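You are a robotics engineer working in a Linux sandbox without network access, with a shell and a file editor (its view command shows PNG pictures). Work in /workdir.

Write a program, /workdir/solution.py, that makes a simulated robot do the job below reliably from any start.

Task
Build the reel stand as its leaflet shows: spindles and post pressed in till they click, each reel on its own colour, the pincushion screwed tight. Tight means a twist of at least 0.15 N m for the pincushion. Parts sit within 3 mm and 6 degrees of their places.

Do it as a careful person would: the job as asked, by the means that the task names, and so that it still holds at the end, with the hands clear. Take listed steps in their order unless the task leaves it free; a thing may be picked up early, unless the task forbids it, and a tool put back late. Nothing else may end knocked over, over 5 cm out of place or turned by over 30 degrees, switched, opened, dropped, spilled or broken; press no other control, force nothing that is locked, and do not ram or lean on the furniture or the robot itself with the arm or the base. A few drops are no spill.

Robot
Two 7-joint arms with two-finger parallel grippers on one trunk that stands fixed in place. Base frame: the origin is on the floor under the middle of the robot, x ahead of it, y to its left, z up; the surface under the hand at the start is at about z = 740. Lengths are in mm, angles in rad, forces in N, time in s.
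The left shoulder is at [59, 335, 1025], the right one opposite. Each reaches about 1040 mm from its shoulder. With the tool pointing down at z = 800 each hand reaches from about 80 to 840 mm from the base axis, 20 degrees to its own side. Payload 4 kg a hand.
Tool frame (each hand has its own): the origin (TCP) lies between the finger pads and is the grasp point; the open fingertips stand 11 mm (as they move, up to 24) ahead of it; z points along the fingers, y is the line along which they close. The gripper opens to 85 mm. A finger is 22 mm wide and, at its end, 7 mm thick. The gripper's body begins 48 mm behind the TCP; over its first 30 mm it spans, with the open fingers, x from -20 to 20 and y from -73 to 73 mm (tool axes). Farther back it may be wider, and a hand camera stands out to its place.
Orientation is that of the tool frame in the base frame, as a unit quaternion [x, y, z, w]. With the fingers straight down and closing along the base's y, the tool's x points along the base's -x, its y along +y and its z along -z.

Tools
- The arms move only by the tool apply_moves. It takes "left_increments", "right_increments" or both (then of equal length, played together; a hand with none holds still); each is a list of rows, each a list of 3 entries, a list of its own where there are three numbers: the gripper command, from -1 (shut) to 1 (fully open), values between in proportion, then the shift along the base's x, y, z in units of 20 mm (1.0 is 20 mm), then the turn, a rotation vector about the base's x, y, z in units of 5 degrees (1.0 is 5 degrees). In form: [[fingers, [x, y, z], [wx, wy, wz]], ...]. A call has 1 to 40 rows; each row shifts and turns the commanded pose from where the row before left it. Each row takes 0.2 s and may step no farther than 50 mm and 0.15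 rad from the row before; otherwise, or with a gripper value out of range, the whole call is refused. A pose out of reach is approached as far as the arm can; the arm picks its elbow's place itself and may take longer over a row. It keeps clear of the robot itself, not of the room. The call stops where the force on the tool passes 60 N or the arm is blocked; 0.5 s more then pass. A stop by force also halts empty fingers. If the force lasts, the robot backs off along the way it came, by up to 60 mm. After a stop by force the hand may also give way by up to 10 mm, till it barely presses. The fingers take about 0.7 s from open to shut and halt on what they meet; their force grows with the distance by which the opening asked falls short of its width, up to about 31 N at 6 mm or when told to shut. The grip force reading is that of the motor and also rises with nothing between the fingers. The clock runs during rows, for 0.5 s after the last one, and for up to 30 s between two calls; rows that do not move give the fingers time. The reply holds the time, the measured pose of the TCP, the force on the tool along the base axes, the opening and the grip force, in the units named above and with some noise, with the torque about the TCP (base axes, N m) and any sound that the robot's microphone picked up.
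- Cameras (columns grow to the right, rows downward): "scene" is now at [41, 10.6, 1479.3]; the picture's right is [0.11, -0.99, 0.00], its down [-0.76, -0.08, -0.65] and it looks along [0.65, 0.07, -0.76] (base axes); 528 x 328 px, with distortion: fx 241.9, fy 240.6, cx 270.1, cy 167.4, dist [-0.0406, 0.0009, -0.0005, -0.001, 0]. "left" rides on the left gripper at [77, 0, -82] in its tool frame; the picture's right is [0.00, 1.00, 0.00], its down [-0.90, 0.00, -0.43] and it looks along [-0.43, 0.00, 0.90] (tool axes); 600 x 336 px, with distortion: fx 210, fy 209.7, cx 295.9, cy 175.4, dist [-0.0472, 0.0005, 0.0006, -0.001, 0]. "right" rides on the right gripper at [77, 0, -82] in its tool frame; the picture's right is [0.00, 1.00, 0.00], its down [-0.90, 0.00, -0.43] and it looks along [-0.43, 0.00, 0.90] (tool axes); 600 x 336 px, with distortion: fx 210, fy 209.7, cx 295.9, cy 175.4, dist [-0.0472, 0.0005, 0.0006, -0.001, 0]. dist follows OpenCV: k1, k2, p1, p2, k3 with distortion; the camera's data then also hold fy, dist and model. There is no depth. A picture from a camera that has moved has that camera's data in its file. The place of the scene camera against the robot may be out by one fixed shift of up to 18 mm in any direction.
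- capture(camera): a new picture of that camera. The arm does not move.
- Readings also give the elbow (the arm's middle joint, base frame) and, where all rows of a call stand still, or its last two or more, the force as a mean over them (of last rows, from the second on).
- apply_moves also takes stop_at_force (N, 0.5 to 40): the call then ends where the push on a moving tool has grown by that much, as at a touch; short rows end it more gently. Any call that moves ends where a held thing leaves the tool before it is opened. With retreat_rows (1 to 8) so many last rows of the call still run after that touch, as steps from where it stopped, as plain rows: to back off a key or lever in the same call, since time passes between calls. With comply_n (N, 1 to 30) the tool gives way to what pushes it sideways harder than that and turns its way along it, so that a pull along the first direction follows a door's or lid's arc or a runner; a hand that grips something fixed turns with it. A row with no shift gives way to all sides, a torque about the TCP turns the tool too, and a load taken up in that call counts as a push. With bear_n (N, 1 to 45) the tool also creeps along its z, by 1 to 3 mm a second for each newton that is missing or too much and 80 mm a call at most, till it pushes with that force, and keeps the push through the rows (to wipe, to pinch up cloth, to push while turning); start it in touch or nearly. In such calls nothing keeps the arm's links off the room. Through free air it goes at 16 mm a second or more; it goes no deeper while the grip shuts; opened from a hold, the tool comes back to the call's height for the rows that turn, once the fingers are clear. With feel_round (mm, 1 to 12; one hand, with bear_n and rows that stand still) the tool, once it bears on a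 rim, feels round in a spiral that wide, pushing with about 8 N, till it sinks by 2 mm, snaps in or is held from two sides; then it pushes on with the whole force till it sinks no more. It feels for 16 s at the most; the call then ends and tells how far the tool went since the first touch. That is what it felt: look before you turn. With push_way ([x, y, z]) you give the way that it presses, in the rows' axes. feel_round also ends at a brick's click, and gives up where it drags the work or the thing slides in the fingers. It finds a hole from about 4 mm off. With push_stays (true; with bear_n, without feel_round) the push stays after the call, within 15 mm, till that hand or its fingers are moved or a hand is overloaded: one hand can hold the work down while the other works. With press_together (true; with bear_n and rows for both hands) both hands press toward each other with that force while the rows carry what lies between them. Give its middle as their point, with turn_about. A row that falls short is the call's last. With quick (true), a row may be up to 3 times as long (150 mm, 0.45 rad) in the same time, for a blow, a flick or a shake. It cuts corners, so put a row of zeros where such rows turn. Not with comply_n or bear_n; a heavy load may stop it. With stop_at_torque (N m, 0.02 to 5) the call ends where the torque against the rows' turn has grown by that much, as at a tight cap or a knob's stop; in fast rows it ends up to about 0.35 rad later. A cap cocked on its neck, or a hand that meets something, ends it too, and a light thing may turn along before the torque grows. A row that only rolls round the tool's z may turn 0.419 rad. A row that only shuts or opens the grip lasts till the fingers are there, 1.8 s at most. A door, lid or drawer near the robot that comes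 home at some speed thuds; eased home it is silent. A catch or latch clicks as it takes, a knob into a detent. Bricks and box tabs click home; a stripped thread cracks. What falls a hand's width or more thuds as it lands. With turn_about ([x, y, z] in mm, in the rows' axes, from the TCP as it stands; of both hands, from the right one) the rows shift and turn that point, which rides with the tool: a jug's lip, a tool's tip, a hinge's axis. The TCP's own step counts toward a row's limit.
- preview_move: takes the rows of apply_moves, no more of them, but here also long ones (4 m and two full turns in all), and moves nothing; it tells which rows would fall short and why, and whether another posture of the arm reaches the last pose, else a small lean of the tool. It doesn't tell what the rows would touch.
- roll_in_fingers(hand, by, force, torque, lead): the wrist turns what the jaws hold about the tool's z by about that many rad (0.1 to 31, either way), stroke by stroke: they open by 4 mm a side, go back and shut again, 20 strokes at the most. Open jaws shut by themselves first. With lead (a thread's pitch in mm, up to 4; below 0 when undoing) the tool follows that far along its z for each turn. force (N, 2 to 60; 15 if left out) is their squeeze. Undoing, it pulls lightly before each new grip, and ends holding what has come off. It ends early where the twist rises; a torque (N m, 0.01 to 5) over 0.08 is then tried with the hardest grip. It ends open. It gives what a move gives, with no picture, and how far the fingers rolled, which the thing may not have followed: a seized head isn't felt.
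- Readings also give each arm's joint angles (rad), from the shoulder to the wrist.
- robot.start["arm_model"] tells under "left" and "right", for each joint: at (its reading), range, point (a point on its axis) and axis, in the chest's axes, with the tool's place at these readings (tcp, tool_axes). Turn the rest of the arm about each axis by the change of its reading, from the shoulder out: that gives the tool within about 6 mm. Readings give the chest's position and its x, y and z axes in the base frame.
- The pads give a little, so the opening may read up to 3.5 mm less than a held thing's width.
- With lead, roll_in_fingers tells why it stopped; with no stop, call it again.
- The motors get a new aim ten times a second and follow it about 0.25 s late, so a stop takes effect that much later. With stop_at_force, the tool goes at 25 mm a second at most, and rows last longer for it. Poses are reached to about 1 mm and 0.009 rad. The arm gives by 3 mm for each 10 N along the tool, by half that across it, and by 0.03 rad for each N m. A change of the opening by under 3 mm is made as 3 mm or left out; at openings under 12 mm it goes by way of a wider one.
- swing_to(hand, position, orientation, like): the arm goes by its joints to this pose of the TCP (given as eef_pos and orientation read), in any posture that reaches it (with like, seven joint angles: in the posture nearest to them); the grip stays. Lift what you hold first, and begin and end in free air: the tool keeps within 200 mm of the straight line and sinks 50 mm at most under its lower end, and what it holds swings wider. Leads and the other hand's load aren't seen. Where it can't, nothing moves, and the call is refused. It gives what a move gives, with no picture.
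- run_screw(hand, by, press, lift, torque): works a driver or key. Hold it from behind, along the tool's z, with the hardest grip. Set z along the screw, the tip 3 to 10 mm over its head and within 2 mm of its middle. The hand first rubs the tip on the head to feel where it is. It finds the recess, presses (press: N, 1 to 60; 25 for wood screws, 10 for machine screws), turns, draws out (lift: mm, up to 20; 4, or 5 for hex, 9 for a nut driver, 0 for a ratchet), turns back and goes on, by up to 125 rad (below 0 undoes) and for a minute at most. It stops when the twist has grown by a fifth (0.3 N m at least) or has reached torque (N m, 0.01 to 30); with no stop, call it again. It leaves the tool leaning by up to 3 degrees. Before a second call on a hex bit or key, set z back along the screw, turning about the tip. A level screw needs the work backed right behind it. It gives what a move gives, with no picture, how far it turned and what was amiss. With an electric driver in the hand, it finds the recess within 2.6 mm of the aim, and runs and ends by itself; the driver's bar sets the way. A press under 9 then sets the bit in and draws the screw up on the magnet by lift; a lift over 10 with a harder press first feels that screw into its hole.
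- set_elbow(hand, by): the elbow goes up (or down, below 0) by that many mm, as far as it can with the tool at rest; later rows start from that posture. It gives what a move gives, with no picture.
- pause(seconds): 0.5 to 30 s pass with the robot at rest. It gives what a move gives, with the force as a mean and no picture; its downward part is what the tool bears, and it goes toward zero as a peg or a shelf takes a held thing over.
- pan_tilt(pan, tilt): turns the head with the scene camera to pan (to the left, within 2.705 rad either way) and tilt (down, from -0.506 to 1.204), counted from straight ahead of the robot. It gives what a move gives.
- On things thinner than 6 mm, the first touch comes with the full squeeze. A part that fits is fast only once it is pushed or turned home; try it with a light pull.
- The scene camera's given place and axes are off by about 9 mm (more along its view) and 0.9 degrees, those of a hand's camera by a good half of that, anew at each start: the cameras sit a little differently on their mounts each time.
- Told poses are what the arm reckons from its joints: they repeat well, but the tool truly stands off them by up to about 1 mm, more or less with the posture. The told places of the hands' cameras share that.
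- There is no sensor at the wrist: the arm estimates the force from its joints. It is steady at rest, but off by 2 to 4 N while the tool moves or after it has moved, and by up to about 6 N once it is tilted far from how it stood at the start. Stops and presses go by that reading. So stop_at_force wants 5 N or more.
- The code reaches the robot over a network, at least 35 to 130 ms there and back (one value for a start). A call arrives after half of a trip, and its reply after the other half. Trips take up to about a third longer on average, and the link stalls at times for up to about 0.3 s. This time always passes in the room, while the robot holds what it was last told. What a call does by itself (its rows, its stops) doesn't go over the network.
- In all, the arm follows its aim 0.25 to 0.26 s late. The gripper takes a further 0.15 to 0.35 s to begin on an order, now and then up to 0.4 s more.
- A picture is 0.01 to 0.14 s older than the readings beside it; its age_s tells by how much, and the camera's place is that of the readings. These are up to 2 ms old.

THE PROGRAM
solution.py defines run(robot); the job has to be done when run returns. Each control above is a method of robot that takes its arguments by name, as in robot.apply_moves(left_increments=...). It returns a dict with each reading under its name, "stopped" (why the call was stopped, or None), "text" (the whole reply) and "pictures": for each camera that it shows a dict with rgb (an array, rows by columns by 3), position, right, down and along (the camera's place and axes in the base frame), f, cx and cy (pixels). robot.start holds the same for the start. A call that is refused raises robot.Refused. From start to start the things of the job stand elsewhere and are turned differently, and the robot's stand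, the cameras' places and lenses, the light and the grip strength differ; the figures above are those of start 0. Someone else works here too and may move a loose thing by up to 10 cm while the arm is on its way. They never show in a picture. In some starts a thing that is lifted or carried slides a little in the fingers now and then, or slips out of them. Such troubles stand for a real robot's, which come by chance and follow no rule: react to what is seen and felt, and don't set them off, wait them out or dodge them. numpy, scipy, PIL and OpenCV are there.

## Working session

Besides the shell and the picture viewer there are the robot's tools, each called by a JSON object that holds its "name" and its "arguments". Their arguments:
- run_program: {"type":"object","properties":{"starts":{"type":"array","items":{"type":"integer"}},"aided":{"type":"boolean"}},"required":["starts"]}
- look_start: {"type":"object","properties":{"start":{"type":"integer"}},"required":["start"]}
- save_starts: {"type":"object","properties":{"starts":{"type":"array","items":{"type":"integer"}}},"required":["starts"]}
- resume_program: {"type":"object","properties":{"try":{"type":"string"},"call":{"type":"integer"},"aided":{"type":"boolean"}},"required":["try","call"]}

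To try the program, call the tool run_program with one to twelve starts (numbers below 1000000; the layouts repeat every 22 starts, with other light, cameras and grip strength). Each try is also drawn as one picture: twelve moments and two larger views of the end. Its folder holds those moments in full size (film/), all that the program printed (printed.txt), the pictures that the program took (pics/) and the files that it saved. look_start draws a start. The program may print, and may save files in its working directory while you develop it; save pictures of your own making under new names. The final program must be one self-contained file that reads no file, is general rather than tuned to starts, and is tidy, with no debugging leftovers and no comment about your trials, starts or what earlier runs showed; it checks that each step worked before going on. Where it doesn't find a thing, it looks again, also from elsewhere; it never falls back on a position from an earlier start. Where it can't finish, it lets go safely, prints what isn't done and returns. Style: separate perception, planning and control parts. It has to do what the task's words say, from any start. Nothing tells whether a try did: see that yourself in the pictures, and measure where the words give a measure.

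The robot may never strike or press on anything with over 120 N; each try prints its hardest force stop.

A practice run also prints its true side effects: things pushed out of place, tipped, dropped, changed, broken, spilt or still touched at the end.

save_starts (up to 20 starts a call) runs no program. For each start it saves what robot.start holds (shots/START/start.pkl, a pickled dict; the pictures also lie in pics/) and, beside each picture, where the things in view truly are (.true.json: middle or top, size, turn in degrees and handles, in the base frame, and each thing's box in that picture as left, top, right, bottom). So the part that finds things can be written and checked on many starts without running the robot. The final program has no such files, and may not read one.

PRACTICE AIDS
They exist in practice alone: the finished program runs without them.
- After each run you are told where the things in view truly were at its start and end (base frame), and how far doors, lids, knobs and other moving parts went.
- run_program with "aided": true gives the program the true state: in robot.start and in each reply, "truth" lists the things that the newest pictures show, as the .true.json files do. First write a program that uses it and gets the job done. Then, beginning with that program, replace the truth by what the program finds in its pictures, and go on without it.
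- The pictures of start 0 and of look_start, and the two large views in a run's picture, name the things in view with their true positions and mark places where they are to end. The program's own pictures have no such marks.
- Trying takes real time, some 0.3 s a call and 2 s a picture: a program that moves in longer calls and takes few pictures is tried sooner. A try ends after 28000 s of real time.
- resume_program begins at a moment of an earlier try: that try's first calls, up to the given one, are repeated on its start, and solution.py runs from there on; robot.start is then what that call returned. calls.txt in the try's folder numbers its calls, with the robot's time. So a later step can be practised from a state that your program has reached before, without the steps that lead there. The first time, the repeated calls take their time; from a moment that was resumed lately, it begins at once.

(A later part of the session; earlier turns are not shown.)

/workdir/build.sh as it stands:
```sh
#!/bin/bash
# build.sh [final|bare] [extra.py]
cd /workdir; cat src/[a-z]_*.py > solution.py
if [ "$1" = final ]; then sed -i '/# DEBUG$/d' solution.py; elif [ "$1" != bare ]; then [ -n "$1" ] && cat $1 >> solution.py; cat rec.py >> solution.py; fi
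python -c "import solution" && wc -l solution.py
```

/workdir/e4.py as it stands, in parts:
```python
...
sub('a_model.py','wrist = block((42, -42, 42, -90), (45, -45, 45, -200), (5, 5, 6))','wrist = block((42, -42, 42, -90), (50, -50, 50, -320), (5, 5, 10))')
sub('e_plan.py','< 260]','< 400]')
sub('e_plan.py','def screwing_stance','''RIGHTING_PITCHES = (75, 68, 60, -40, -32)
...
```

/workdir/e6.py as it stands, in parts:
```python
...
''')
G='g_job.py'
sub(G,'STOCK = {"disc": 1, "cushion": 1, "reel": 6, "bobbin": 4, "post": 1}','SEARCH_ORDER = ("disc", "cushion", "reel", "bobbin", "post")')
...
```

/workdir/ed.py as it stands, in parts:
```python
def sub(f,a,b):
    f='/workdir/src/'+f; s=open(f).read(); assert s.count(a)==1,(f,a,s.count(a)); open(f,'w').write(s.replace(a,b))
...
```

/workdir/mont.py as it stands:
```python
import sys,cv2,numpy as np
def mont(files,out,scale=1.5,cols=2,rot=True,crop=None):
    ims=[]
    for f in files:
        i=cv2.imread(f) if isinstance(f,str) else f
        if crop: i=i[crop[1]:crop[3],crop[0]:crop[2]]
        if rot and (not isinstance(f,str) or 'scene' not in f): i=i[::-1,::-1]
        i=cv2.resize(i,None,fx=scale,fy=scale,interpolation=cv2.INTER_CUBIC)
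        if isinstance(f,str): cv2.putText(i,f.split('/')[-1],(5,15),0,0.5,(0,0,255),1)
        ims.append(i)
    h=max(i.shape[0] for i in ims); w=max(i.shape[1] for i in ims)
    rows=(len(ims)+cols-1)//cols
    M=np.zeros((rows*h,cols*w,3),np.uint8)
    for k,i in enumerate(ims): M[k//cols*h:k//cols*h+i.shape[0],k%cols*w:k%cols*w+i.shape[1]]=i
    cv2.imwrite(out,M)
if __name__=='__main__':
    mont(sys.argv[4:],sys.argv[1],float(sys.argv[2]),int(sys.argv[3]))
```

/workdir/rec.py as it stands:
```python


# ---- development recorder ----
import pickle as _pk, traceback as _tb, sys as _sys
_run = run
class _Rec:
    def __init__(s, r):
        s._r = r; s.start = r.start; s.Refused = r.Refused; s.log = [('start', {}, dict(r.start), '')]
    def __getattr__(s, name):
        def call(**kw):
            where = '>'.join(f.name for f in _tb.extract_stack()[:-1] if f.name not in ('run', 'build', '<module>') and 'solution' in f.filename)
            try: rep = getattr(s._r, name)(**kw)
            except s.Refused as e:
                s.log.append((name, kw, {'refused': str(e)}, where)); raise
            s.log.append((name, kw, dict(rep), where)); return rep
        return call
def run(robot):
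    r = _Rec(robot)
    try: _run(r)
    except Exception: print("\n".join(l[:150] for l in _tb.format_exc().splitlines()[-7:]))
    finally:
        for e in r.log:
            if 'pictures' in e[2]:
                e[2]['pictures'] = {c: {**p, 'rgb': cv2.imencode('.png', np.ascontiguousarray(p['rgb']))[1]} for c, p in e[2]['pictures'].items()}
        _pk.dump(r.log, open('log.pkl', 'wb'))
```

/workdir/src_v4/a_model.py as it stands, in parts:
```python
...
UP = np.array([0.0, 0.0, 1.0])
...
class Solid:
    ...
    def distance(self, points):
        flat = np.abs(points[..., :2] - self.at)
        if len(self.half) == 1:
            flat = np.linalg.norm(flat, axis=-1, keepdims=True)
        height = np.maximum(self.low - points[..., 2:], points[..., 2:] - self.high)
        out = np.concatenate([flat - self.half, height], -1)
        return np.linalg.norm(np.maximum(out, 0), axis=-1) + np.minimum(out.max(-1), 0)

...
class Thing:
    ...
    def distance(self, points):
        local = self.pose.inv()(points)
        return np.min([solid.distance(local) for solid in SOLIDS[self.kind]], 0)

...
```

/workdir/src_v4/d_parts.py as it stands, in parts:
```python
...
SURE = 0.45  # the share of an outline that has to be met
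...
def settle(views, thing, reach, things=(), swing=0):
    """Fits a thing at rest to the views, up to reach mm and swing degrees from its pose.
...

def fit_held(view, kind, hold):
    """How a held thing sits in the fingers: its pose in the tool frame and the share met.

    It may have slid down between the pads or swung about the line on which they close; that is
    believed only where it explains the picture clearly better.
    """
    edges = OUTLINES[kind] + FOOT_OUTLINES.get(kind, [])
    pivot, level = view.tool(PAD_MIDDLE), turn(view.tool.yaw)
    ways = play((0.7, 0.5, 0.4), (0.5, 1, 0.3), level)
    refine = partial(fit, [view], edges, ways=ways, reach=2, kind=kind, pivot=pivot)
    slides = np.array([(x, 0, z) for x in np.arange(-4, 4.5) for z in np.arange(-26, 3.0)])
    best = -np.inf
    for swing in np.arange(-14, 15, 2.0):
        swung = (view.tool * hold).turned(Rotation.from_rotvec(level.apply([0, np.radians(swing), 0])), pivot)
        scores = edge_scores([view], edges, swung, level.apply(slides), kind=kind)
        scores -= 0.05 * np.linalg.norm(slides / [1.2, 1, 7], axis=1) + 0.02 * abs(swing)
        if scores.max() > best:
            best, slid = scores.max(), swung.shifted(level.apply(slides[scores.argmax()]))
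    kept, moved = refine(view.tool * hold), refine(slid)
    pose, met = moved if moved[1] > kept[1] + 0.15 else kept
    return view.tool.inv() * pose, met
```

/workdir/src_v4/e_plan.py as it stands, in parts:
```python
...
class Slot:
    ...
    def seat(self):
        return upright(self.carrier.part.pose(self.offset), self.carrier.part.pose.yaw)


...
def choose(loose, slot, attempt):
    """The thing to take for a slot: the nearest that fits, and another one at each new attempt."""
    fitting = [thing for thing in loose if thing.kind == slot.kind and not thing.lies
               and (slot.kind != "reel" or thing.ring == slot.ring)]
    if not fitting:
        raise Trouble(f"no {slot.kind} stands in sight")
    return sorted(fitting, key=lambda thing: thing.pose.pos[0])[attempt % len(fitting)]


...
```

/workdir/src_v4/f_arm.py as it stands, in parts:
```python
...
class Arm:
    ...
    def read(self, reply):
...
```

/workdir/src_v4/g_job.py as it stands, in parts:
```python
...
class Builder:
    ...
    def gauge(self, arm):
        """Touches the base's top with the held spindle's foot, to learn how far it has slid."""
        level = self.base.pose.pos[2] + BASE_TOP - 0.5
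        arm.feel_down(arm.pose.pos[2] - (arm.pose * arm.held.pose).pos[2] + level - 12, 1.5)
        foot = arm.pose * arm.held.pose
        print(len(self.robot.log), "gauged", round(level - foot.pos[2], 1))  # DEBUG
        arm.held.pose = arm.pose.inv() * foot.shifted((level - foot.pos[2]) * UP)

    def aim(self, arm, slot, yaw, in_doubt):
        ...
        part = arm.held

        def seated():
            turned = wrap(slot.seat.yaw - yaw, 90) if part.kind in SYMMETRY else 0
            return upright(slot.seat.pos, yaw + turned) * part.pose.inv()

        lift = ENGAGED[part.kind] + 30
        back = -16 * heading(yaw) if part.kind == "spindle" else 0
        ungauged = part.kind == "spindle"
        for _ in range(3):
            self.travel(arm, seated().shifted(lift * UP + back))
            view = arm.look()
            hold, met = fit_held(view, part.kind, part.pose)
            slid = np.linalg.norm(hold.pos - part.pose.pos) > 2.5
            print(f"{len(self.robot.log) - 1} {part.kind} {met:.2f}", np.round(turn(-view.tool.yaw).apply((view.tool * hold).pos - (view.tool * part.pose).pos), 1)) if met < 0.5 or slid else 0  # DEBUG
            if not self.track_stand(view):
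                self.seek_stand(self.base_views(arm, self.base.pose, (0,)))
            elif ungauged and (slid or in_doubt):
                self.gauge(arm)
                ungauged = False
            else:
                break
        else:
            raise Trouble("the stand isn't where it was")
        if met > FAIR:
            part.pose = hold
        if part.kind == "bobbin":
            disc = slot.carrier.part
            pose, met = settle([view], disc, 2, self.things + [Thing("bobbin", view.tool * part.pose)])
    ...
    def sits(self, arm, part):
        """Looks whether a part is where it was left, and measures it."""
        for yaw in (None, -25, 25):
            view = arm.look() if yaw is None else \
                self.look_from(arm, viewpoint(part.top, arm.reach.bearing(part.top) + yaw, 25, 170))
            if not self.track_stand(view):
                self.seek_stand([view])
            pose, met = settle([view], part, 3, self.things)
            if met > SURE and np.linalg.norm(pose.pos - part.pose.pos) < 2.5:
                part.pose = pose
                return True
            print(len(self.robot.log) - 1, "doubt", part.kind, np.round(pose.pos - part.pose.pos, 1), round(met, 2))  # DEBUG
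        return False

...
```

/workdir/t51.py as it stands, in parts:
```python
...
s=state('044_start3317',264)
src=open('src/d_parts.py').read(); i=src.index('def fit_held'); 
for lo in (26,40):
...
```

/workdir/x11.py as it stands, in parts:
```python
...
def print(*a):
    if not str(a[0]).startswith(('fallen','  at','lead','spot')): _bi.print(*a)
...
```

```bash
cd /workdir && cat > /tmp/e.py <<'EOF'
from ed import *
sub('g_job.py','''            pose, met = settle([view], part, 3, self.things)
            if met > SURE and np.linalg.norm(pose.pos - part.pose.pos) < 2.5:
''','''            pose, met = settle([view], part, 3, self.things)
            if met > SURE and np.linalg.norm(pose.pos - part.pose.pos) < 4:
''')
sub('e_plan.py','''    """The thing to take for a slot: the nearest that fits, and another one at each new attempt."""
''','''    """The thing to take for a slot: one that stands in the seat's way, else another at each new attempt."""
''')
sub('e_plan.py','''    return sorted(fitting, key''','''    fitting = [thing for thing in fitting if thing.distance(slot.seat(5 * UP)) < thing.radius] or fitting
    return sorted(fitting, key''')
sub('d_parts.py','''def fit_held(view, kind, hold):
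    """How a held thing sits in the fingers: its pose in the tool frame and the share met.

    It may have slid down between the pads or swung about the line on which they close; that is
    believed only where it explains the picture clearly better.
    """''','''def fit_held(view, kind, hold, gauged):
    """How a held thing sits in the fingers: its pose in the tool frame and the share met.

    Unless it has just been gauged, it may have slid down between the pads; it may also have swung
    about the line on which they close. Either is believed only where it explains the picture
    clearly better.
    """''')
sub('d_parts.py','''for z in np.arange(-26, 3.0)])''','''for z in np.arange(-2 if gauged else -26, 3.0)])''')
sub('g_job.py','''        ungauged = part.kind == "spindle"
''','''        gauged = False
''')
sub('g_job.py','''fit_held(view, part.kind, part.pose)''','''fit_held(view, part.kind, part.pose, gauged)''')
sub('g_job.py','''            elif ungauged and (slid or in_doubt):
                self.gauge(arm)
                ungauged = False
''','''            elif part.kind == "spindle" and not gauged and (slid or in_doubt):
                self.gauge(arm)
                gauged = True
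''')
EOF
python /tmp/e.py; ./build.sh bare; cat x11.py | tail -12; grep -n "DROPS\|NSLOTS" x*.py | cut -c1-150
```

```text
2194 solution.py
            N=int(np.ceil(np.linalg.norm(d)/40)); j=int(st['rng'].integers(max(N//3-1,0),max(N-1,1))); op=(arm.width+5)/42.5-1
            rows=[[-1 if i<j else op,(d/N/20*(i<N)).tolist(),[0,0,0]] for i in range(j+4)]
            arm.robot.apply_moves(**{arm.side+'_increments':rows})
            arm.read(arm.robot.apply_moves(**{arm.side+'_increments':[[-1,[0,0,0],[0,0,0]]]})); arm.aim=arm.pose
            raise Trouble(f'STAGED {k} {len(arm.robot.log)}')
    return _follow(arm,*poses,pace=pace,bearing=bearing,**options)
Arm.follow=_dropping
def _build(self):
    self.survey()
    for slot in self.slots[:NSLOTS]: self.fill(slot)
Builder.build=_build
VIEW_SHIFTS=VIEW_SHIFTS[:5]
x11.py:10:        st['rng']=np.random.default_rng(int(abs(arm.robot.start['left_eef_pos'][0])*10)); st['plan']=DROPS(st['rng'])
x11.py:24:    for slot in self.slots[:NSLOTS]: self.fill(slot)
x12.py:10:        st['rng']=np.random.default_rng(int(abs(arm.robot.start['left_eef_pos'][0])*10)); st['plan']=DROPS(st['rng'])
x12.py:24:    for slot in self.slots[:NSLOTS]: self.fill(slot)
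x12.py:27:NSLOTS=6
x12.py:28:def DROPS(rng): return [('spindle',1),('spindle',4),('spindle',7)]
x3.py:7:        st['rng']=np.random.default_rng(int(abs(arm.robot.start['left_eef_pos'][0])*10)); st['plan']=DROPS(st['rng'])
x3.py:18:def DROPS(rng): return [('spindle',1),('spindle',4),('reel',1),('reel',4)]
x6.py:7:        st['rng']=np.random.default_rng(int(abs(arm.robot.start['left_eef_pos'][0])*10)); st['plan']=DROPS(st['rng'])
x6.py:18:def DROPS(rng): return [('bobbin',2),('cushion',1)]
x8.py:7:        st['rng']=np.random.default_rng(int(abs(arm.robot.start['left_eef_pos'][0])*10)); st['plan']=DROPS(st['rng'])
x8.py:18:def DROPS(rng): return [('spindle',2),('spindle',5),('spindle',7)]
```

```bash
cd /workdir && python - <<'EOF'
import glob,re,collections
C=collections.Counter(); n=0
for f in sorted(glob.glob('runs/0[2-5]*/printed.txt')):
    s=open(f).read()
    if 'STAGED' in s or int(f[5:8])<25: continue
    calls=len(open(f.replace('printed','calls')).readlines())
    if calls<150: continue
    n+=1
    k=re.findall(r'Looking again: the (\w+) has left',s)
    if k or 'Stopped' in s: print(f[5:-12],k,re.findall('Stopped: [^.]*',s))
    C.update(k)
print(n,C)
EOF
```

```text
035_start25 ['spindle'] ["Stopped: the spindle couldn't be fitted"]
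035_start28 ['reel'] []
036_start25 [] ["Stopped: the spindle couldn't be fitted"]
039_start42 ['disc'] []
040_start145 [] ["Stopped: the cushion couldn't be fitted"]
040_start549 ['reel'] ["Stopped: the reel couldn't be fitted"]
040_start751 ['spindle'] []
042_start2201 ['reel'] []
042_start2204 ['spindle'] []
044_start3313 ['reel', 'reel', 'reel', 'bobbin'] []
044_start3314 ['spindle'] []
044_start3315 ['spindle', 'post'] []
044_start3320 ['reel', 'cushion'] []
045_start3317 [] ["Stopped: the cushion couldn't be fitted"]
045_start3320 ['bobbin'] []
045_start4400 ['spindle'] ["Stopped: the spindle couldn't be fitted"]
045_start4401 ['spindle'] ["Stopped: the spindle couldn't be fitted"]
046_start4401 ['spindle'] ["Stopped: the spindle couldn't be fitted"]
050_start26 [] ["Stopped: the spindle couldn't be fitted"]
057_start5501 ['spindle'] []
057_start5510 ['spindle'] ["Stopped: the spindle couldn't be fitted"]
90 Counter({'spindle': 10, 'reel': 7, 'bobbin': 2, 'disc': 1, 'post': 1, 'cushion': 1})
```

```bash
cd /workdir && cp x11.py x15.py && cat >> x15.py <<'EOF'
NSLOTS=99
def DROPS(rng):
    k=[('post',1),('disc',1),('bobbin',2),('cushion',1),('bobbin',4)]
    return [('reel',int(rng.integers(1,7)))]+[k[i] for i in rng.choice(5,2,replace=False)]
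_p0=print
def print(*a):
    s=' '.join(map(str,a))
    if not any(w in s for w in ('tight','wiggle','gauged','high')) and not __import__('re').match(r'\d+ \w+ \d\.\d\d \[',s): _p0(*a)
EOF
./build.sh x15.py
```

```text
2253 solution.py
```

{"name": "run_program", "arguments": {"starts": [5512,5513,5514,5515,5516,5517,5518,5519,5520,5521]}}

```text
start 5512: the program ran to its end; ended at 527 s after 307 calls; force stops 0; side effects: none; picture: runs/058_start5512/film.png
truly, at the start (base frame, mm): reel stand base middle [713.0, -68.0, 758.0], turned -95.0 degrees; red cotton reel middle [637.0, 88.0, 763.0], turned -99.0 degrees; orange cotton reel middle [559.0, 4.0, 763.0], turned 135.0 degrees; yellow cotton reel middle [763.0, 370.0, 763.0], turned 58.0 degrees; green cotton reel middle [622.0, 236.0, 763.0], turned 60.0 degrees; blue cotton reel middle [593.0, 169.0, 763.0], turned -29.0 degrees; purple cotton reel middle [738.0, 115.0, 763.0], turned -14.0 degrees; bobbin disc middle [679.0, -274.0, 752.0], turned -22.0 degrees; bobbin middle [550.0, -266.0, 746.0], turned 107.0 degrees; bobbin middle [683.0, -417.0, 746.0], turned 122.0 degrees; bobbin middle [816.0, -327.0, 746.0], turned -160.0 degrees; bobbin middle [569.0, -351.0, 746.0], turned -55.0 degrees; spindle middle [595.0, 300.0, 783.0], turned -90.0 degrees; spindle middle [635.0, 300.0, 783.0], turned -90.0 degrees; spindle middle [675.0, 300.0, 783.0], turned -90.0 degrees; spindle middle [715.0, 300.0, 783.0], turned -90.0 degrees
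truly, at the end (base frame, mm): reel stand base middle [716.0, -69.0, 758.0], turned -95.0 degrees; red cotton reel middle [650.0, -25.0, 829.0], turned -122.0 degrees; orange cotton reel middle [724.0, 8.0, 785.0], turned 141.0 degrees; yellow cotton reel middle [787.0, -37.0, 785.0], turned 27.0 degrees; green cotton reel middle [677.0, -3.0, 785.0], turned 67.0 degrees; blue cotton reel middle [709.0, -146.0, 785.0], turned -48.0 degrees; purple cotton reel middle [738.0, 115.0, 763.0], turned -14.0 degrees; bobbin disc middle [679.0, -274.0, 752.0], turned -22.0 degrees; bobbin middle [550.0, -266.0, 746.0], turned 107.0 degrees; bobbin middle [683.0, -417.0, 746.0], turned 122.0 degrees; bobbin middle [816.0, -327.0, 746.0], turned -160.0 degrees; bobbin middle [569.0, -351.0, 746.0], turned -55.0 degrees; spindle middle [787.0, -37.0, 786.0], turned -113.0 degrees; spindle middle [780.0, -114.0, 786.0], turned -118.0 degrees; spindle middle [723.0, 8.0, 786.0], turned -113.0 degrees; spindle middle [709.0, -147.0, 786.0], turned -123.0 degrees
239 doubt reel [-2.8  1.1  0. ] 0.39
241 doubt reel [-4.1 -4.8  0. ] 0.13
244 doubt reel [-4.6 -3.7  0. ] 0.24
Looking again: the reel isn't on its seat
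Looking again: no reel stands in sight
Looking again: no reel stands in sight
Looking again: no reel stands in sight
Looking again: no reel stands in sight
Stopped: the reel couldn't be fitted. Not done: 2 x reel, 1 x post, 1 x disc, 4 x bobbin, 1 x cushion

start 5513: the program ran to its end; ended at 1375 s after 936 calls; force stops 0; side effects: none; picture: runs/058_start5513/film.png
truly, at the start (base frame, mm): reel stand base middle [701.0, 84.0, 758.0], turned -89.0 degrees; red cotton reel middle [587.0, 291.0, 763.0], turned -6.0 degrees; orange cotton reel middle [582.0, -88.0, 763.0], turned -25.0 degrees; yellow cotton reel middle [734.0, 307.0, 763.0], turned -62.0 degrees; green cotton reel middle [709.0, 231.0, 763.0], turned -176.0 degrees; blue cotton reel middle [666.0, 291.0, 763.0], turned -110.0 degrees; purple cotton reel middle [803.0, 242.0, 763.0], turned -113.0 degrees; bobbin disc middle [606.0, -228.0, 752.0], turned -69.0 degrees; bobbin middle [678.0, -106.0, 746.0], turned -44.0 degrees; bobbin middle [576.0, -325.0, 746.0], turned -164.0 degrees; bobbin middle [692.0, -54.0, 746.0], turned 94.0 degrees; bobbin middle [766.0, -186.0, 746.0], turned -154.0 degrees; spindle middle [557.0, 444.0, 783.0], turned -97.0 degrees; spindle middle [597.0, 439.0, 783.0], turned -97.0 degrees; spindle middle [636.0, 435.0, 783.0], turned -97.0 degrees; spindle middle [676.0, 430.0, 783.0], turned -97.0 degrees
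truly, at the end (base frame, mm): reel stand base middle [725.0, 102.0, 758.0], turned -100.0 degrees; red cotton reel middle [664.0, 151.0, 785.0], turned -33.0 degrees; orange cotton reel middle [737.0, 178.0, 785.0], turned -23.0 degrees; yellow cotton reel middle [799.0, 129.0, 785.0], turned -87.0 degrees; green cotton reel middle [786.0, 52.0, 785.0], turned 161.0 degrees; blue cotton reel middle [712.0, 24.0, 785.0], turned -70.0 degrees; purple cotton reel middle [653.0, 74.0, 785.0], turned -144.0 degrees; bobbin disc middle [725.0, 101.0, 869.0], turned -100.0 degrees; bobbin middle [732.0, 138.0, 871.0], turned 38.0 degrees; bobbin middle [763.0, 95.0, 871.0], turned -155.0 degrees; bobbin middle [720.0, 64.0, 871.0], turned 108.0 degrees; bobbin middle [689.0, 108.0, 871.0], turned -142.0 degrees; spindle middle [712.0, 25.0, 786.0], turned -144.0 degrees; spindle middle [738.0, 178.0, 786.0], turned -131.0 degrees; spindle middle [652.0, 74.0, 786.0], turned -142.0 degrees; spindle middle [665.0, 151.0, 786.0], turned -135.0 degrees
Looking again: STAGED reel 197
225 inspect reel [685. 108. 779.] 0.86
225 right reel [685. 108. 779.] left 18.0 lean -20 36 to [688. 257. 758.] 90
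245 set down reel (0, 0) -1.0
247 right reel [688. 280. 758.] left 0.1 lean -24 36 to [733. 325. 740.] 0
268 set down reel (0, 0) -1.2
418 doubt bobbin [2.  0.2 0. ] 0.26
420 doubt bobbin [-1.8 -2.9  0. ] 0.19
423 doubt bobbin [-2.6 -3.2  0. ] 0.17
Looking again: the bobbin isn't on its seat
Looking again: STAGED cushion 511
Looking again: the cushion isn't where it was
559 inspect cushion [ 732. -130.  762.] 0.49
559 right cushion [ 732. -130.  762.] right 9.2 lean 0 44 to [ 587. -342.  762.] 90
570 set down cushion (0, 0) -0.1
572 right cushion [ 568. -335.  762.] right 0.1 lean -30 44 to [ 628. -335.  740.] 0
589 set down cushion (0, 0) 1.3

start 5514: the program ran to its end; ended at 1021 s after 723 calls; force stops 0; side effects: none; picture: runs/058_start5514/film.png
truly, at the start (base frame, mm): reel stand base middle [684.0, 26.0, 758.0], turned 174.0 degrees; red cotton reel middle [580.0, 187.0, 763.0], turned 131.0 degrees; orange cotton reel middle [712.0, 198.0, 763.0], turned -77.0 degrees; yellow cotton reel middle [718.0, 286.0, 763.0], turned 56.0 degrees; green cotton reel middle [655.0, 199.0, 763.0], turned -174.0 degrees; blue cotton reel middle [733.0, 409.0, 763.0], turned 7.0 degrees; purple cotton reel middle [628.0, 285.0, 763.0], turned -92.0 degrees; bobbin disc middle [634.0, -254.0, 752.0], turned 94.0 degrees; bobbin middle [838.0, -311.0, 746.0], turned 162.0 degrees; bobbin middle [839.0, -398.0, 746.0], turned 96.0 degrees; bobbin middle [647.0, -407.0, 746.0], turned 86.0 degrees; bobbin middle [597.0, -162.0, 746.0], turned 92.0 degrees; spindle middle [595.0, 350.0, 783.0], turned -90.0 degrees; spindle middle [635.0, 350.0, 783.0], turned -90.0 degrees; spindle middle [675.0, 350.0, 783.0], turned -90.0 degrees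; spindle middle [715.0, 350.0, 783.0], turned -90.0 degrees
truly, at the end (base frame, mm): reel stand base middle [687.0, 25.0, 758.0], turned 175.0 degrees; red cotton reel middle [732.0, 88.0, 785.0], turned 126.0 degrees; orange cotton reel middle [764.0, 17.0, 785.0], turned -89.0 degrees; yellow cotton reel middle [720.0, -46.0, 785.0], turned 30.0 degrees; green cotton reel middle [654.0, 50.0, 785.0], turned 138.0 degrees; blue cotton reel middle [610.0, 32.0, 785.0], turned -68.0 degrees; purple cotton reel middle [655.0, 96.0, 785.0], turned -106.0 degrees; bobbin disc middle [687.0, 25.0, 869.0], turned 85.0 degrees; bobbin middle [690.0, 62.0, 871.0], turned -140.0 degrees; bobbin middle [649.0, 28.0, 871.0], turned 135.0 degrees; bobbin middle [683.0, -13.0, 871.0], turned 97.0 degrees; bobbin middle [724.0, 21.0, 871.0], turned 93.0 degrees; spindle middle [764.0, 17.0, 786.0], turned -115.0 degrees; spindle middle [732.0, 88.0, 786.0], turned -110.0 degrees; spindle middle [719.0, -46.0, 786.0], turned -123.0 degrees; spindle middle [654.0, 96.0, 786.0], turned -120.0 degrees
220 doubt reel [0.3 0.6 0. ] 0.28
222 doubt reel [-1.5  1.8  0. ] 0.44
Looking again: STAGED bobbin 313
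Looking again: STAGED cushion 396

start 5515: the program ran to its end; ended at 843 s after 573 calls; force stops 0; side effects: none; picture: runs/058_start5515/film.png
truly, at the start (base frame, mm): reel stand base middle [687.0, -16.0, 758.0], turned -94.0 degrees; red cotton reel middle [776.0, 260.0, 763.0], turned -171.0 degrees; orange cotton reel middle [521.0, 17.0, 763.0], turned 59.0 degrees; yellow cotton reel middle [591.0, 404.0, 763.0], turned -141.0 degrees; green cotton reel middle [597.0, 160.0, 763.0], turned 26.0 degrees; blue cotton reel middle [728.0, 199.0, 763.0], turned 4.0 degrees; purple cotton reel middle [793.0, 187.0, 763.0], turned -115.0 degrees; bobbin disc middle [677.0, -224.0, 752.0], turned -163.0 degrees; bobbin middle [795.0, -335.0, 746.0], turned 9.0 degrees; bobbin middle [720.0, -339.0, 746.0], turned -70.0 degrees; bobbin middle [644.0, -353.0, 746.0], turned 2.0 degrees; bobbin middle [711.0, -392.0, 746.0], turned 94.0 degrees; spindle middle [577.0, 321.0, 783.0], turned -90.0 degrees; spindle middle [617.0, 320.0, 783.0], turned -90.0 degrees; spindle middle [657.0, 320.0, 783.0], turned -90.0 degrees; spindle middle [697.0, 320.0, 783.0], turned -90.0 degrees
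truly, at the end (base frame, mm): 
231 doubt reel [-0.6  1.3  0. ] 0.2
Looking again: STAGED bobbin 327
Looking again: STAGED bobbin 391
Looking again: no bobbin stands in sight
Looking again: no bobbin stands in sight
Looking again: no bobbin stands in sight
Looking again: no bobbin stands in sight
Looking again: no bobbin stands in sight
Stopped: the bobbin couldn't be fitted. Not done: 1 x bobbin, 1 x cushion

start 5516: the program ran to its end; ended at 658 s after 434 calls; force stops 0; side effects: none; picture: runs/058_start5516/film.png
truly, at the start (base frame, mm): reel stand base middle [711.0, -46.0, 758.0], turned -87.0 degrees; red cotton reel middle [775.0, 215.0, 763.0], turned -59.0 degrees; orange cotton reel middle [555.0, -54.0, 763.0], turned 76.0 degrees; yellow cotton reel middle [639.0, 112.0, 763.0], turned 8.0 degrees; green cotton reel middle [633.0, 183.0, 763.0], turned 58.0 degrees; blue cotton reel middle [566.0, 187.0, 763.0], turned 64.0 degrees; purple cotton reel middle [772.0, 128.0, 763.0], turned -141.0 degrees; bobbin disc middle [660.0, -313.0, 752.0], turned -117.0 degrees; bobbin middle [558.0, -206.0, 746.0], turned -124.0 degrees; bobbin middle [697.0, -424.0, 746.0], turned -42.0 degrees; bobbin middle [762.0, -354.0, 746.0], turned -84.0 degrees; bobbin middle [771.0, -423.0, 746.0], turned -163.0 degrees; spindle middle [586.0, 338.0, 783.0], turned -99.0 degrees; spindle middle [626.0, 332.0, 783.0], turned -99.0 degrees; spindle middle [665.0, 325.0, 783.0], turned -99.0 degrees; spindle middle [705.0, 319.0, 783.0], turned -99.0 degrees
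truly, at the end (base frame, mm): reel stand base middle [712.0, -46.0, 758.0], turned -87.0 degrees; red cotton reel middle [643.0, -11.0, 785.0], turned -79.0 degrees; orange cotton reel middle [708.0, 31.0, 785.0], turned 75.0 degrees; yellow cotton reel middle [778.0, -4.0, 785.0], turned 4.0 degrees; green cotton reel middle [782.0, -82.0, 785.0], turned 44.0 degrees; blue cotton reel middle [716.0, -123.0, 785.0], turned 29.0 degrees; purple cotton reel middle [680.0, -80.0, 780.0], turned -68.0 degrees; bobbin disc middle [661.0, -154.0, 783.0], turned -88.0 degrees; bobbin middle [558.0, -206.0, 746.0], turned -124.0 degrees; bobbin middle [697.0, -424.0, 746.0], turned -42.0 degrees; bobbin middle [762.0, -354.0, 746.0], turned -84.0 degrees; bobbin middle [771.0, -423.0, 746.0], turned -163.0 degrees; spindle middle [781.0, -82.0, 786.0], turned -131.0 degrees; spindle middle [778.0, -4.0, 786.0], turned -125.0 degrees; spindle middle [716.0, -124.0, 786.0], turned -135.0 degrees; spindle middle [708.0, 32.0, 786.0], turned -125.0 degrees
238 doubt reel [ 2.8 -1.8  0. ] 0.29
241 doubt reel [-0.9  1.4  0. ] 0.41
294 doubt disc [3.7 3.4 0. ] 0.18
296 doubt disc [ 3.5 -1.5  0. ] 0.2
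298 doubt disc [ 0.4 -1.3  0. ] 0.15
Looking again: the disc isn't on its seat
Looking again: no disc stands in sight
Looking again: no disc stands in sight
Looking again: no disc stands in sight
Looking again: no disc stands in sight
Stopped: the disc couldn't be fitted. Not done: 1 x disc, 4 x bobbin, 1 x cushion

start 5517: the program ran to its end; ended at 707 s after 470 calls; force stops 0; side effects: none; picture: runs/058_start5517/film.png
truly, at the start (base frame, mm): reel stand base middle [689.0, -23.0, 758.0], turned 172.0 degrees; red cotton reel middle [608.0, 175.0, 763.0], turned -52.0 degrees; orange cotton reel middle [778.0, 236.0, 763.0], turned 77.0 degrees; yellow cotton reel middle [530.0, 191.0, 763.0], turned 97.0 degrees; green cotton reel middle [743.0, 420.0, 763.0], turned -174.0 degrees; blue cotton reel middle [643.0, 289.0, 763.0], turned -9.0 degrees; purple cotton reel middle [708.0, 159.0, 763.0], turned -152.0 degrees; bobbin disc middle [567.0, -249.0, 752.0], turned 127.0 degrees; bobbin middle [803.0, -299.0, 746.0], turned 120.0 degrees; bobbin middle [724.0, -360.0, 746.0], turned 89.0 degrees; bobbin middle [688.0, -268.0, 746.0], turned 82.0 degrees; bobbin middle [748.0, -291.0, 746.0], turned -161.0 degrees; spindle middle [602.0, 362.0, 783.0], turned -89.0 degrees; spindle middle [642.0, 362.0, 783.0], turned -89.0 degrees; spindle middle [682.0, 363.0, 783.0], turned -89.0 degrees; spindle middle [722.0, 363.0, 783.0], turned -89.0 degrees
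truly, at the end (base frame, mm): 
219 doubt reel [-2.9  0.6  0. ] 0.37
Looking again: the fingers met something beside the reel
Looking again: STAGED disc 335
Looking again: no disc stands in sight
Looking again: no disc stands in sight
Looking again: no disc stands in sight
Looking again: no disc stands in sight
Stopped: the disc couldn't be fitted. Not done: 1 x disc, 4 x bobbin, 1 x cushion

start 5518: the program ran to its end; ended at 597 s after 410 calls; force stops 0; side effects: none; picture: runs/058_start5518/film.png
truly, at the start (base frame, mm): reel stand base middle [627.0, -54.0, 758.0], turned 91.0 degrees; red cotton reel middle [697.0, 138.0, 763.0], turned 133.0 degrees; orange cotton reel middle [553.0, 135.0, 763.0], turned 83.0 degrees; yellow cotton reel middle [554.0, 280.0, 763.0], turned 92.0 degrees; green cotton reel middle [788.0, 138.0, 763.0], turned -36.0 degrees; blue cotton reel middle [754.0, 220.0, 763.0], turned 0.0 degrees; purple cotton reel middle [729.0, 297.0, 763.0], turned -72.0 degrees; bobbin disc middle [655.0, -246.0, 752.0], turned -111.0 degrees; bobbin middle [704.0, -376.0, 746.0], turned -56.0 degrees; bobbin middle [773.0, -373.0, 746.0], turned 103.0 degrees; bobbin middle [559.0, -400.0, 746.0], turned -59.0 degrees; bobbin middle [606.0, -360.0, 746.0], turned -108.0 degrees; spindle middle [556.0, 373.0, 783.0], turned -86.0 degrees; spindle middle [596.0, 376.0, 783.0], turned -86.0 degrees; spindle middle [636.0, 379.0, 783.0], turned -86.0 degrees; spindle middle [676.0, 381.0, 783.0], turned -86.0 degrees
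truly, at the end (base frame, mm): reel stand base middle [626.0, -54.0, 758.0], turned 90.0 degrees; red cotton reel middle [694.0, -93.0, 785.0], turned 113.0 degrees; orange cotton reel middle [626.0, -132.0, 785.0], turned 66.0 degrees; yellow cotton reel middle [558.0, -94.0, 785.0], turned 59.0 degrees; green cotton reel middle [559.0, -15.0, 785.0], turned -56.0 degrees; blue cotton reel middle [665.0, 342.0, 758.0], turned -86.0 degrees; purple cotton reel middle [694.0, -15.0, 785.0], turned -6.0 degrees; bobbin disc middle [669.0, -76.0, 808.0], turned -118.0 degrees; bobbin middle [704.0, -376.0, 746.0], turned -56.0 degrees; bobbin middle [773.0, -373.0, 746.0], turned 103.0 degrees; bobbin middle [559.0, -400.0, 746.0], turned -59.0 degrees; bobbin middle [606.0, -360.0, 746.0], turned -108.0 degrees; spindle middle [694.0, -93.0, 786.0], turned -125.0 degrees; spindle middle [693.0, -15.0, 786.0], turned -120.0 degrees; spindle middle [626.0, -132.0, 786.0], turned -130.0 degrees; spindle middle [626.0, 24.0, 786.0], turned -120.0 degrees
truly, parts that move: cream bake box right side turns from 90 (shut) to 0 (open) degrees: -0 at the start, -0 to -0 on the way, -0 at the end
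209 doubt reel [-3.   0.9  0. ] 0.37
280 doubt disc [ 3.6 -2.9  0. ] 0.2
282 doubt disc [-0.2  3.   0. ] 0.15
285 doubt disc [-1.  -1.1  0. ] 0.2
Looking again: the disc isn't on its seat
Looking again: no disc stands in sight
Looking again: no disc stands in sight
Looking again: no disc stands in sight
Looking again: no disc stands in sight
Stopped: the disc couldn't be fitted. Not done: 1 x disc, 4 x bobbin, 1 x cushion

start 5519: the program ran to its end; ended at 987 s after 608 calls; force stops 0; side effects: rs reel purple on the floor; picture: runs/058_start5519/film.png
truly, at the start (base frame, mm): reel stand base middle [729.0, -118.0, 758.0], turned -93.0 degrees; red cotton reel middle [579.0, 318.0, 763.0], turned -129.0 degrees; orange cotton reel middle [602.0, 74.0, 763.0], turned -4.0 degrees; yellow cotton reel middle [697.0, 28.0, 763.0], turned -174.0 degrees; green cotton reel middle [699.0, 136.0, 763.0], turned -86.0 degrees; blue cotton reel middle [784.0, 311.0, 763.0], turned -58.0 degrees; purple cotton reel middle [571.0, -65.0, 763.0], turned -81.0 degrees; bobbin disc middle [568.0, -377.0, 752.0], turned 111.0 degrees; bobbin middle [746.0, -260.0, 746.0], turned -179.0 degrees; bobbin middle [554.0, -281.0, 746.0], turned 10.0 degrees; bobbin middle [668.0, -272.0, 746.0], turned -12.0 degrees; bobbin middle [791.0, -354.0, 746.0], turned -112.0 degrees; spindle middle [573.0, 243.0, 783.0], turned -88.0 degrees; spindle middle [613.0, 244.0, 783.0], turned -88.0 degrees; spindle middle [653.0, 246.0, 783.0], turned -88.0 degrees; spindle middle [693.0, 247.0, 783.0], turned -88.0 degrees
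truly, at the end (base frame, mm): reel stand base middle [729.0, -119.0, 758.0], turned -93.0 degrees; red cotton reel middle [664.0, -76.0, 785.0], turned -162.0 degrees; orange cotton reel middle [734.0, -40.0, 785.0], turned -10.0 degrees; yellow cotton reel middle [799.0, -84.0, 785.0], turned 176.0 degrees; green cotton reel middle [794.0, -162.0, 785.0], turned -110.0 degrees; blue cotton reel middle [725.0, -196.0, 785.0], turned -135.0 degrees; purple cotton reel middle [418.0, -35.0, 23.0], turned -154.0 degrees; bobbin disc middle [568.0, -377.0, 752.0], turned 111.0 degrees; bobbin middle [799.0, -235.0, 746.0], turned 180.0 degrees; bobbin middle [554.0, -281.0, 746.0], turned 10.0 degrees; bobbin middle [668.0, -272.0, 746.0], turned -12.0 degrees; bobbin middle [791.0, -354.0, 746.0], turned -112.0 degrees; spindle middle [798.0, -84.0, 786.0], turned -107.0 degrees; spindle middle [794.0, -161.0, 786.0], turned -112.0 degrees; spindle middle [733.0, -41.0, 786.0], turned -109.0 degrees; spindle middle [724.0, -196.0, 786.0], turned -118.0 degrees
257 doubt reel [5.4 3.7 0. ] 0.68
Looking again: the post has moved
Looking again: the post doesn't go onto its seat
351 set down post (0, 0) 2.2
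Looking again: the post doesn't go onto its seat
433 set down post (0, 0) -0.6
Looking again: the post doesn't go onto its seat
521 set down post (0, 0) -0.4
Looking again: the post doesn't go onto its seat
Stopped: the post couldn't be fitted. Not done: 1 x post, 1 x disc, 4 x bobbin, 1 x cushion
606 set down post (0, 0) -0.6

start 5520: the program ran to its end; ended at 962 s after 545 calls; force stops 0; side effects: none; picture: runs/058_start5520/film.png
truly, at the start (base frame, mm): reel stand base middle [719.0, 61.0, 758.0], turned -85.0 degrees; red cotton reel middle [747.0, 271.0, 763.0], turned -88.0 degrees; orange cotton reel middle [562.0, 204.0, 763.0], turned -110.0 degrees; yellow cotton reel middle [803.0, 461.0, 763.0], turned -174.0 degrees; green cotton reel middle [568.0, 61.0, 763.0], turned -7.0 degrees; blue cotton reel middle [649.0, 312.0, 763.0], turned -146.0 degrees; purple cotton reel middle [580.0, 281.0, 763.0], turned -113.0 degrees; bobbin disc middle [721.0, -270.0, 752.0], turned 87.0 degrees; bobbin middle [626.0, -335.0, 746.0], turned -156.0 degrees; bobbin middle [738.0, -353.0, 746.0], turned -165.0 degrees; bobbin middle [617.0, -151.0, 746.0], turned 5.0 degrees; bobbin middle [567.0, -140.0, 746.0], turned -92.0 degrees; spindle middle [595.0, 400.0, 783.0], turned -90.0 degrees; spindle middle [635.0, 400.0, 783.0], turned -90.0 degrees; spindle middle [675.0, 400.0, 783.0], turned -90.0 degrees; spindle middle [715.0, 400.0, 783.0], turned -90.0 degrees
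truly, at the end (base frame, mm): reel stand base middle [718.0, 63.0, 758.0], turned -83.0 degrees; red cotton reel middle [647.0, 94.0, 785.0], turned -102.0 degrees; orange cotton reel middle [708.0, 141.0, 785.0], turned -114.0 degrees; yellow cotton reel middle [781.0, 110.0, 785.0], turned 126.0 degrees; green cotton reel middle [790.0, 32.0, 785.0], turned -7.0 degrees; blue cotton reel middle [727.0, -15.0, 785.0], turned -171.0 degrees; purple cotton reel middle [656.0, 16.0, 785.0], turned -133.0 degrees; bobbin disc middle [721.0, -270.0, 752.0], turned 87.0 degrees; bobbin middle [626.0, -335.0, 746.0], turned -156.0 degrees; bobbin middle [738.0, -353.0, 746.0], turned -165.0 degrees; bobbin middle [617.0, -151.0, 746.0], turned 5.0 degrees; bobbin middle [567.0, -140.0, 746.0], turned -92.0 degrees; spindle middle [789.0, 32.0, 786.0], turned -122.0 degrees; spindle middle [780.0, 110.0, 786.0], turned -114.0 degrees; spindle middle [727.0, -14.0, 786.0], turned -123.0 degrees; spindle middle [709.0, 141.0, 786.0], turned -112.0 degrees
221 doubt reel [-2.6  0.9  0. ] 0.44
223 doubt reel [-3.7  3.3  0. ] 0.52
227 doubt reel [-4.3 -0.   0. ] 0.56
Looking again: the reel isn't on its seat
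253 inspect reel [614. 249. 758.] 0.86
253 right reel [614. 249. 758.] left 2.2 lean -24 36 to [568. 130. 740.] 0
271 set down reel (0, 0) 0.2
350 doubt post [3.5 4.4 0. ] 0.1
352 doubt post [-1.7 -2.1  0. ] 0.37
355 doubt post [-0.6 -0.5  0. ] 0.25
Looking again: the post isn't on its seat
379 inspect post [753.  81. 775.] 0.77
379 right post [753.  81. 775.] left 28.4 lean -28 28 to [628. 310. 740.] 0
Looking again: the fingers met something beside the post
423 inspect post [752.  82. 776.] 0.82
423 right post [752.  82. 776.] left 28.3 lean -28 28 to [628. 310. 740.] 0
453 set down post (0, 0) -2.2
Looking again: the post has left the fingers
493 inspect post [638. 279. 754.] 0.79
493 right post [638. 279. 754.] left 0.1 lean -18 28 to [628. 310. 740.] 0
Looking again: the post has left the fingers
Looking again: no post stands in sight
Stopped: the post couldn't be fitted. Not done: 1 x post, 1 x disc, 4 x bobbin, 1 x cushion

start 5521: the program ran to its end; ended at 683 s after 370 calls; force stops 0; side effects: none; picture: runs/058_start5521/film.png
truly, at the start (base frame, mm): reel stand base middle [704.0, -13.0, 758.0], turned -89.0 degrees; red cotton reel middle [806.0, 360.0, 763.0], turned -126.0 degrees; orange cotton reel middle [548.0, -62.0, 763.0], turned 128.0 degrees; yellow cotton reel middle [766.0, 224.0, 763.0], turned -138.0 degrees; green cotton reel middle [715.0, 138.0, 763.0], turned -18.0 degrees; blue cotton reel middle [622.0, 190.0, 763.0], turned 85.0 degrees; purple cotton reel middle [782.0, 148.0, 763.0], turned -74.0 degrees; bobbin disc middle [653.0, -260.0, 752.0], turned -95.0 degrees; bobbin middle [611.0, -354.0, 746.0], turned 134.0 degrees; bobbin middle [547.0, -122.0, 746.0], turned -103.0 degrees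; bobbin middle [594.0, -451.0, 746.0], turned -31.0 degrees; bobbin middle [695.0, -466.0, 746.0], turned -6.0 degrees; spindle middle [595.0, 300.0, 783.0], turned -90.0 degrees; spindle middle [635.0, 300.0, 783.0], turned -90.0 degrees; spindle middle [675.0, 300.0, 783.0], turned -90.0 degrees; spindle middle [715.0, 300.0, 783.0], turned -90.0 degrees
truly, at the end (base frame, mm): reel stand base middle [705.0, -13.0, 758.0], turned -89.0 degrees; red cotton reel middle [806.0, 360.0, 763.0], turned -126.0 degrees; orange cotton reel middle [702.0, 66.0, 785.0], turned 131.0 degrees; yellow cotton reel middle [771.0, 27.0, 785.0], turned -158.0 degrees; green cotton reel middle [774.0, -50.0, 785.0], turned -30.0 degrees; blue cotton reel middle [707.0, -91.0, 785.0], turned 70.0 degrees; purple cotton reel middle [867.0, 115.0, 766.0], turned -118.0 degrees; bobbin disc middle [653.0, -260.0, 752.0], turned -95.0 degrees; bobbin middle [611.0, -354.0, 746.0], turned 134.0 degrees; bobbin middle [547.0, -122.0, 746.0], turned -103.0 degrees; bobbin middle [594.0, -451.0, 746.0], turned -31.0 degrees; bobbin middle [695.0, -466.0, 746.0], turned -6.0 degrees; spindle middle [773.0, -50.0, 786.0], turned -114.0 degrees; spindle middle [771.0, 28.0, 786.0], turned -110.0 degrees; spindle middle [706.0, -91.0, 786.0], turned -120.0 degrees; spindle middle [703.0, 65.0, 786.0], turned -109.0 degrees
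Looking again: STAGED reel 240
Looking again: no reel stands in sight
Looking again: no reel stands in sight
Looking again: no reel stands in sight
Looking again: no reel stands in sight
Stopped: the reel couldn't be fitted. Not done: 2 x reel, 1 x post, 1 x disc, 4 x bobbin, 1 x cushion
```

```bash
cd /workdir && cat dev.py; for r in 12 14 15 16 17 18 19 20; do echo $r $(python lg.py 058_start55$r 150 300 'capture.*sits' | awk '{printf "%s ",$1}') "|" $(python lg.py 058_start55$r 150 300 'thud' | awk '{printf "%s ",$1}'); done
```

```text
import pickle,cv2,sys,glob,time
for f in sorted(glob.glob('/workdir/src/[a-z]_*.py')): exec(compile(open(f).read(),f,'exec'))
from mont import mont
np.set_printoptions(suppress=True,precision=2,linewidth=170)
def mk(p,mount=np.zeros(6)):
    p={'tag':'','width':85,**p}
    v=View(p,Pose(np.array(p['tcp'],float),Rotation.from_quat(p['quat'])),p['width'],mount); v.tag=p['tag']; v.truth=p.get('truth'); v.cam=p['cam']; return v
def draw(v,items,k=4,half=None,centre=None,gamma=0.8,text=''):
    """items: list of (edges,pose,things)"""
    pts=[]
    for edges,pose,things in items:
        e=in_sight(v,edges,pose,things)
        if e: pts.append(v.project(pose(np.vstack([x.points for x in e]))))
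    pts=np.vstack(pts) if pts else np.zeros((0,2))
    if centre is None: centre=(pts.min(0)+pts.max(0))/2 if len(pts) else np.array([300,170])
    if half is None: half=200//k
    o=np.round(centre-half).astype(int)
    pad=cv2.copyMakeBorder(v.rgb,400,400,400,400,cv2.BORDER_CONSTANT)
    o=np.clip(o,-400,[600,336])
    im=pad[o[1]+400:o[1]+400+2*half,o[0]+400:o[0]+400+2*half]
    im=(255*np.clip(im,0,1)**gamma).astype(np.uint8)[:,:,::-1]
    im=cv2.resize(im,None,fx=k,fy=k,interpolation=cv2.INTER_CUBIC)
    for q in (pts-o+0.5)*k-0.5: cv2.circle(im,tuple(np.round(q).astype(int).tolist()),1,(255,255,0),-1)
    cv2.putText(im,text,(3,12),0,0.45,(0,0,255),1)
    return im

import replay as _rp, lg as _lg
from types import SimpleNamespace as _NS
_logs={}
def state(d,i):
    if d not in _logs: _logs[d]=(_lg.load(d),_rp.states(d))
    L,S=_logs[d]; s=S[i]
    P=lambda p:Pose(p[0].copy(),Rotation.from_quat(p[1]))
    T=lambda t:t and Thing(t[0],P(t[1]),t[2])
    p=L[i][2]['pictures'][s['side']]
    v=View({**p,'rgb':cv2.imdecode(p['rgb'],1)},P(s['tool']),s['opening'],s['mount'])
    n=_NS(v=v,held=T(s['held']),base=T(s['base']),rack=T(s['rack']),loose=[T(t) for t in s['loose']],mounted=[T(t) for t in s['mounted']],where=s['where'],i=i,side=s['side'],table=s['table'] and (Table(*s['table']) if len(s['table'])==3 else Table(s['table'][0][:,0].min(0),s['table'][0][:,0].max(0),s['table'][1])),hues=s['hues'])
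    n.things=[t for t in [n.base,n.rack]+n.loose+n.mounted if t]
    return n
def caps(d,pat=''):
    import re
    return [i for i,s in _rp.states(d).items() if re.search(pat,s['where'])]
12 153 170 183 202 220 239 241 244 | 180
14 154 171 190 208 220 222 225 243 265 283 | 217
15 161 179 199 218 231 233 252 274 294 |
16 166 183 203 223 238 241 244 261 281 294 296 298 |
17 166 185 204 219 221 240 |
18 159 179 196 209 211 230 247 268 280 282 285 | 206
19 168 188 207 225 243 257 259 | 254 255
20 166 189 208 221 223 227 295 | 218
```

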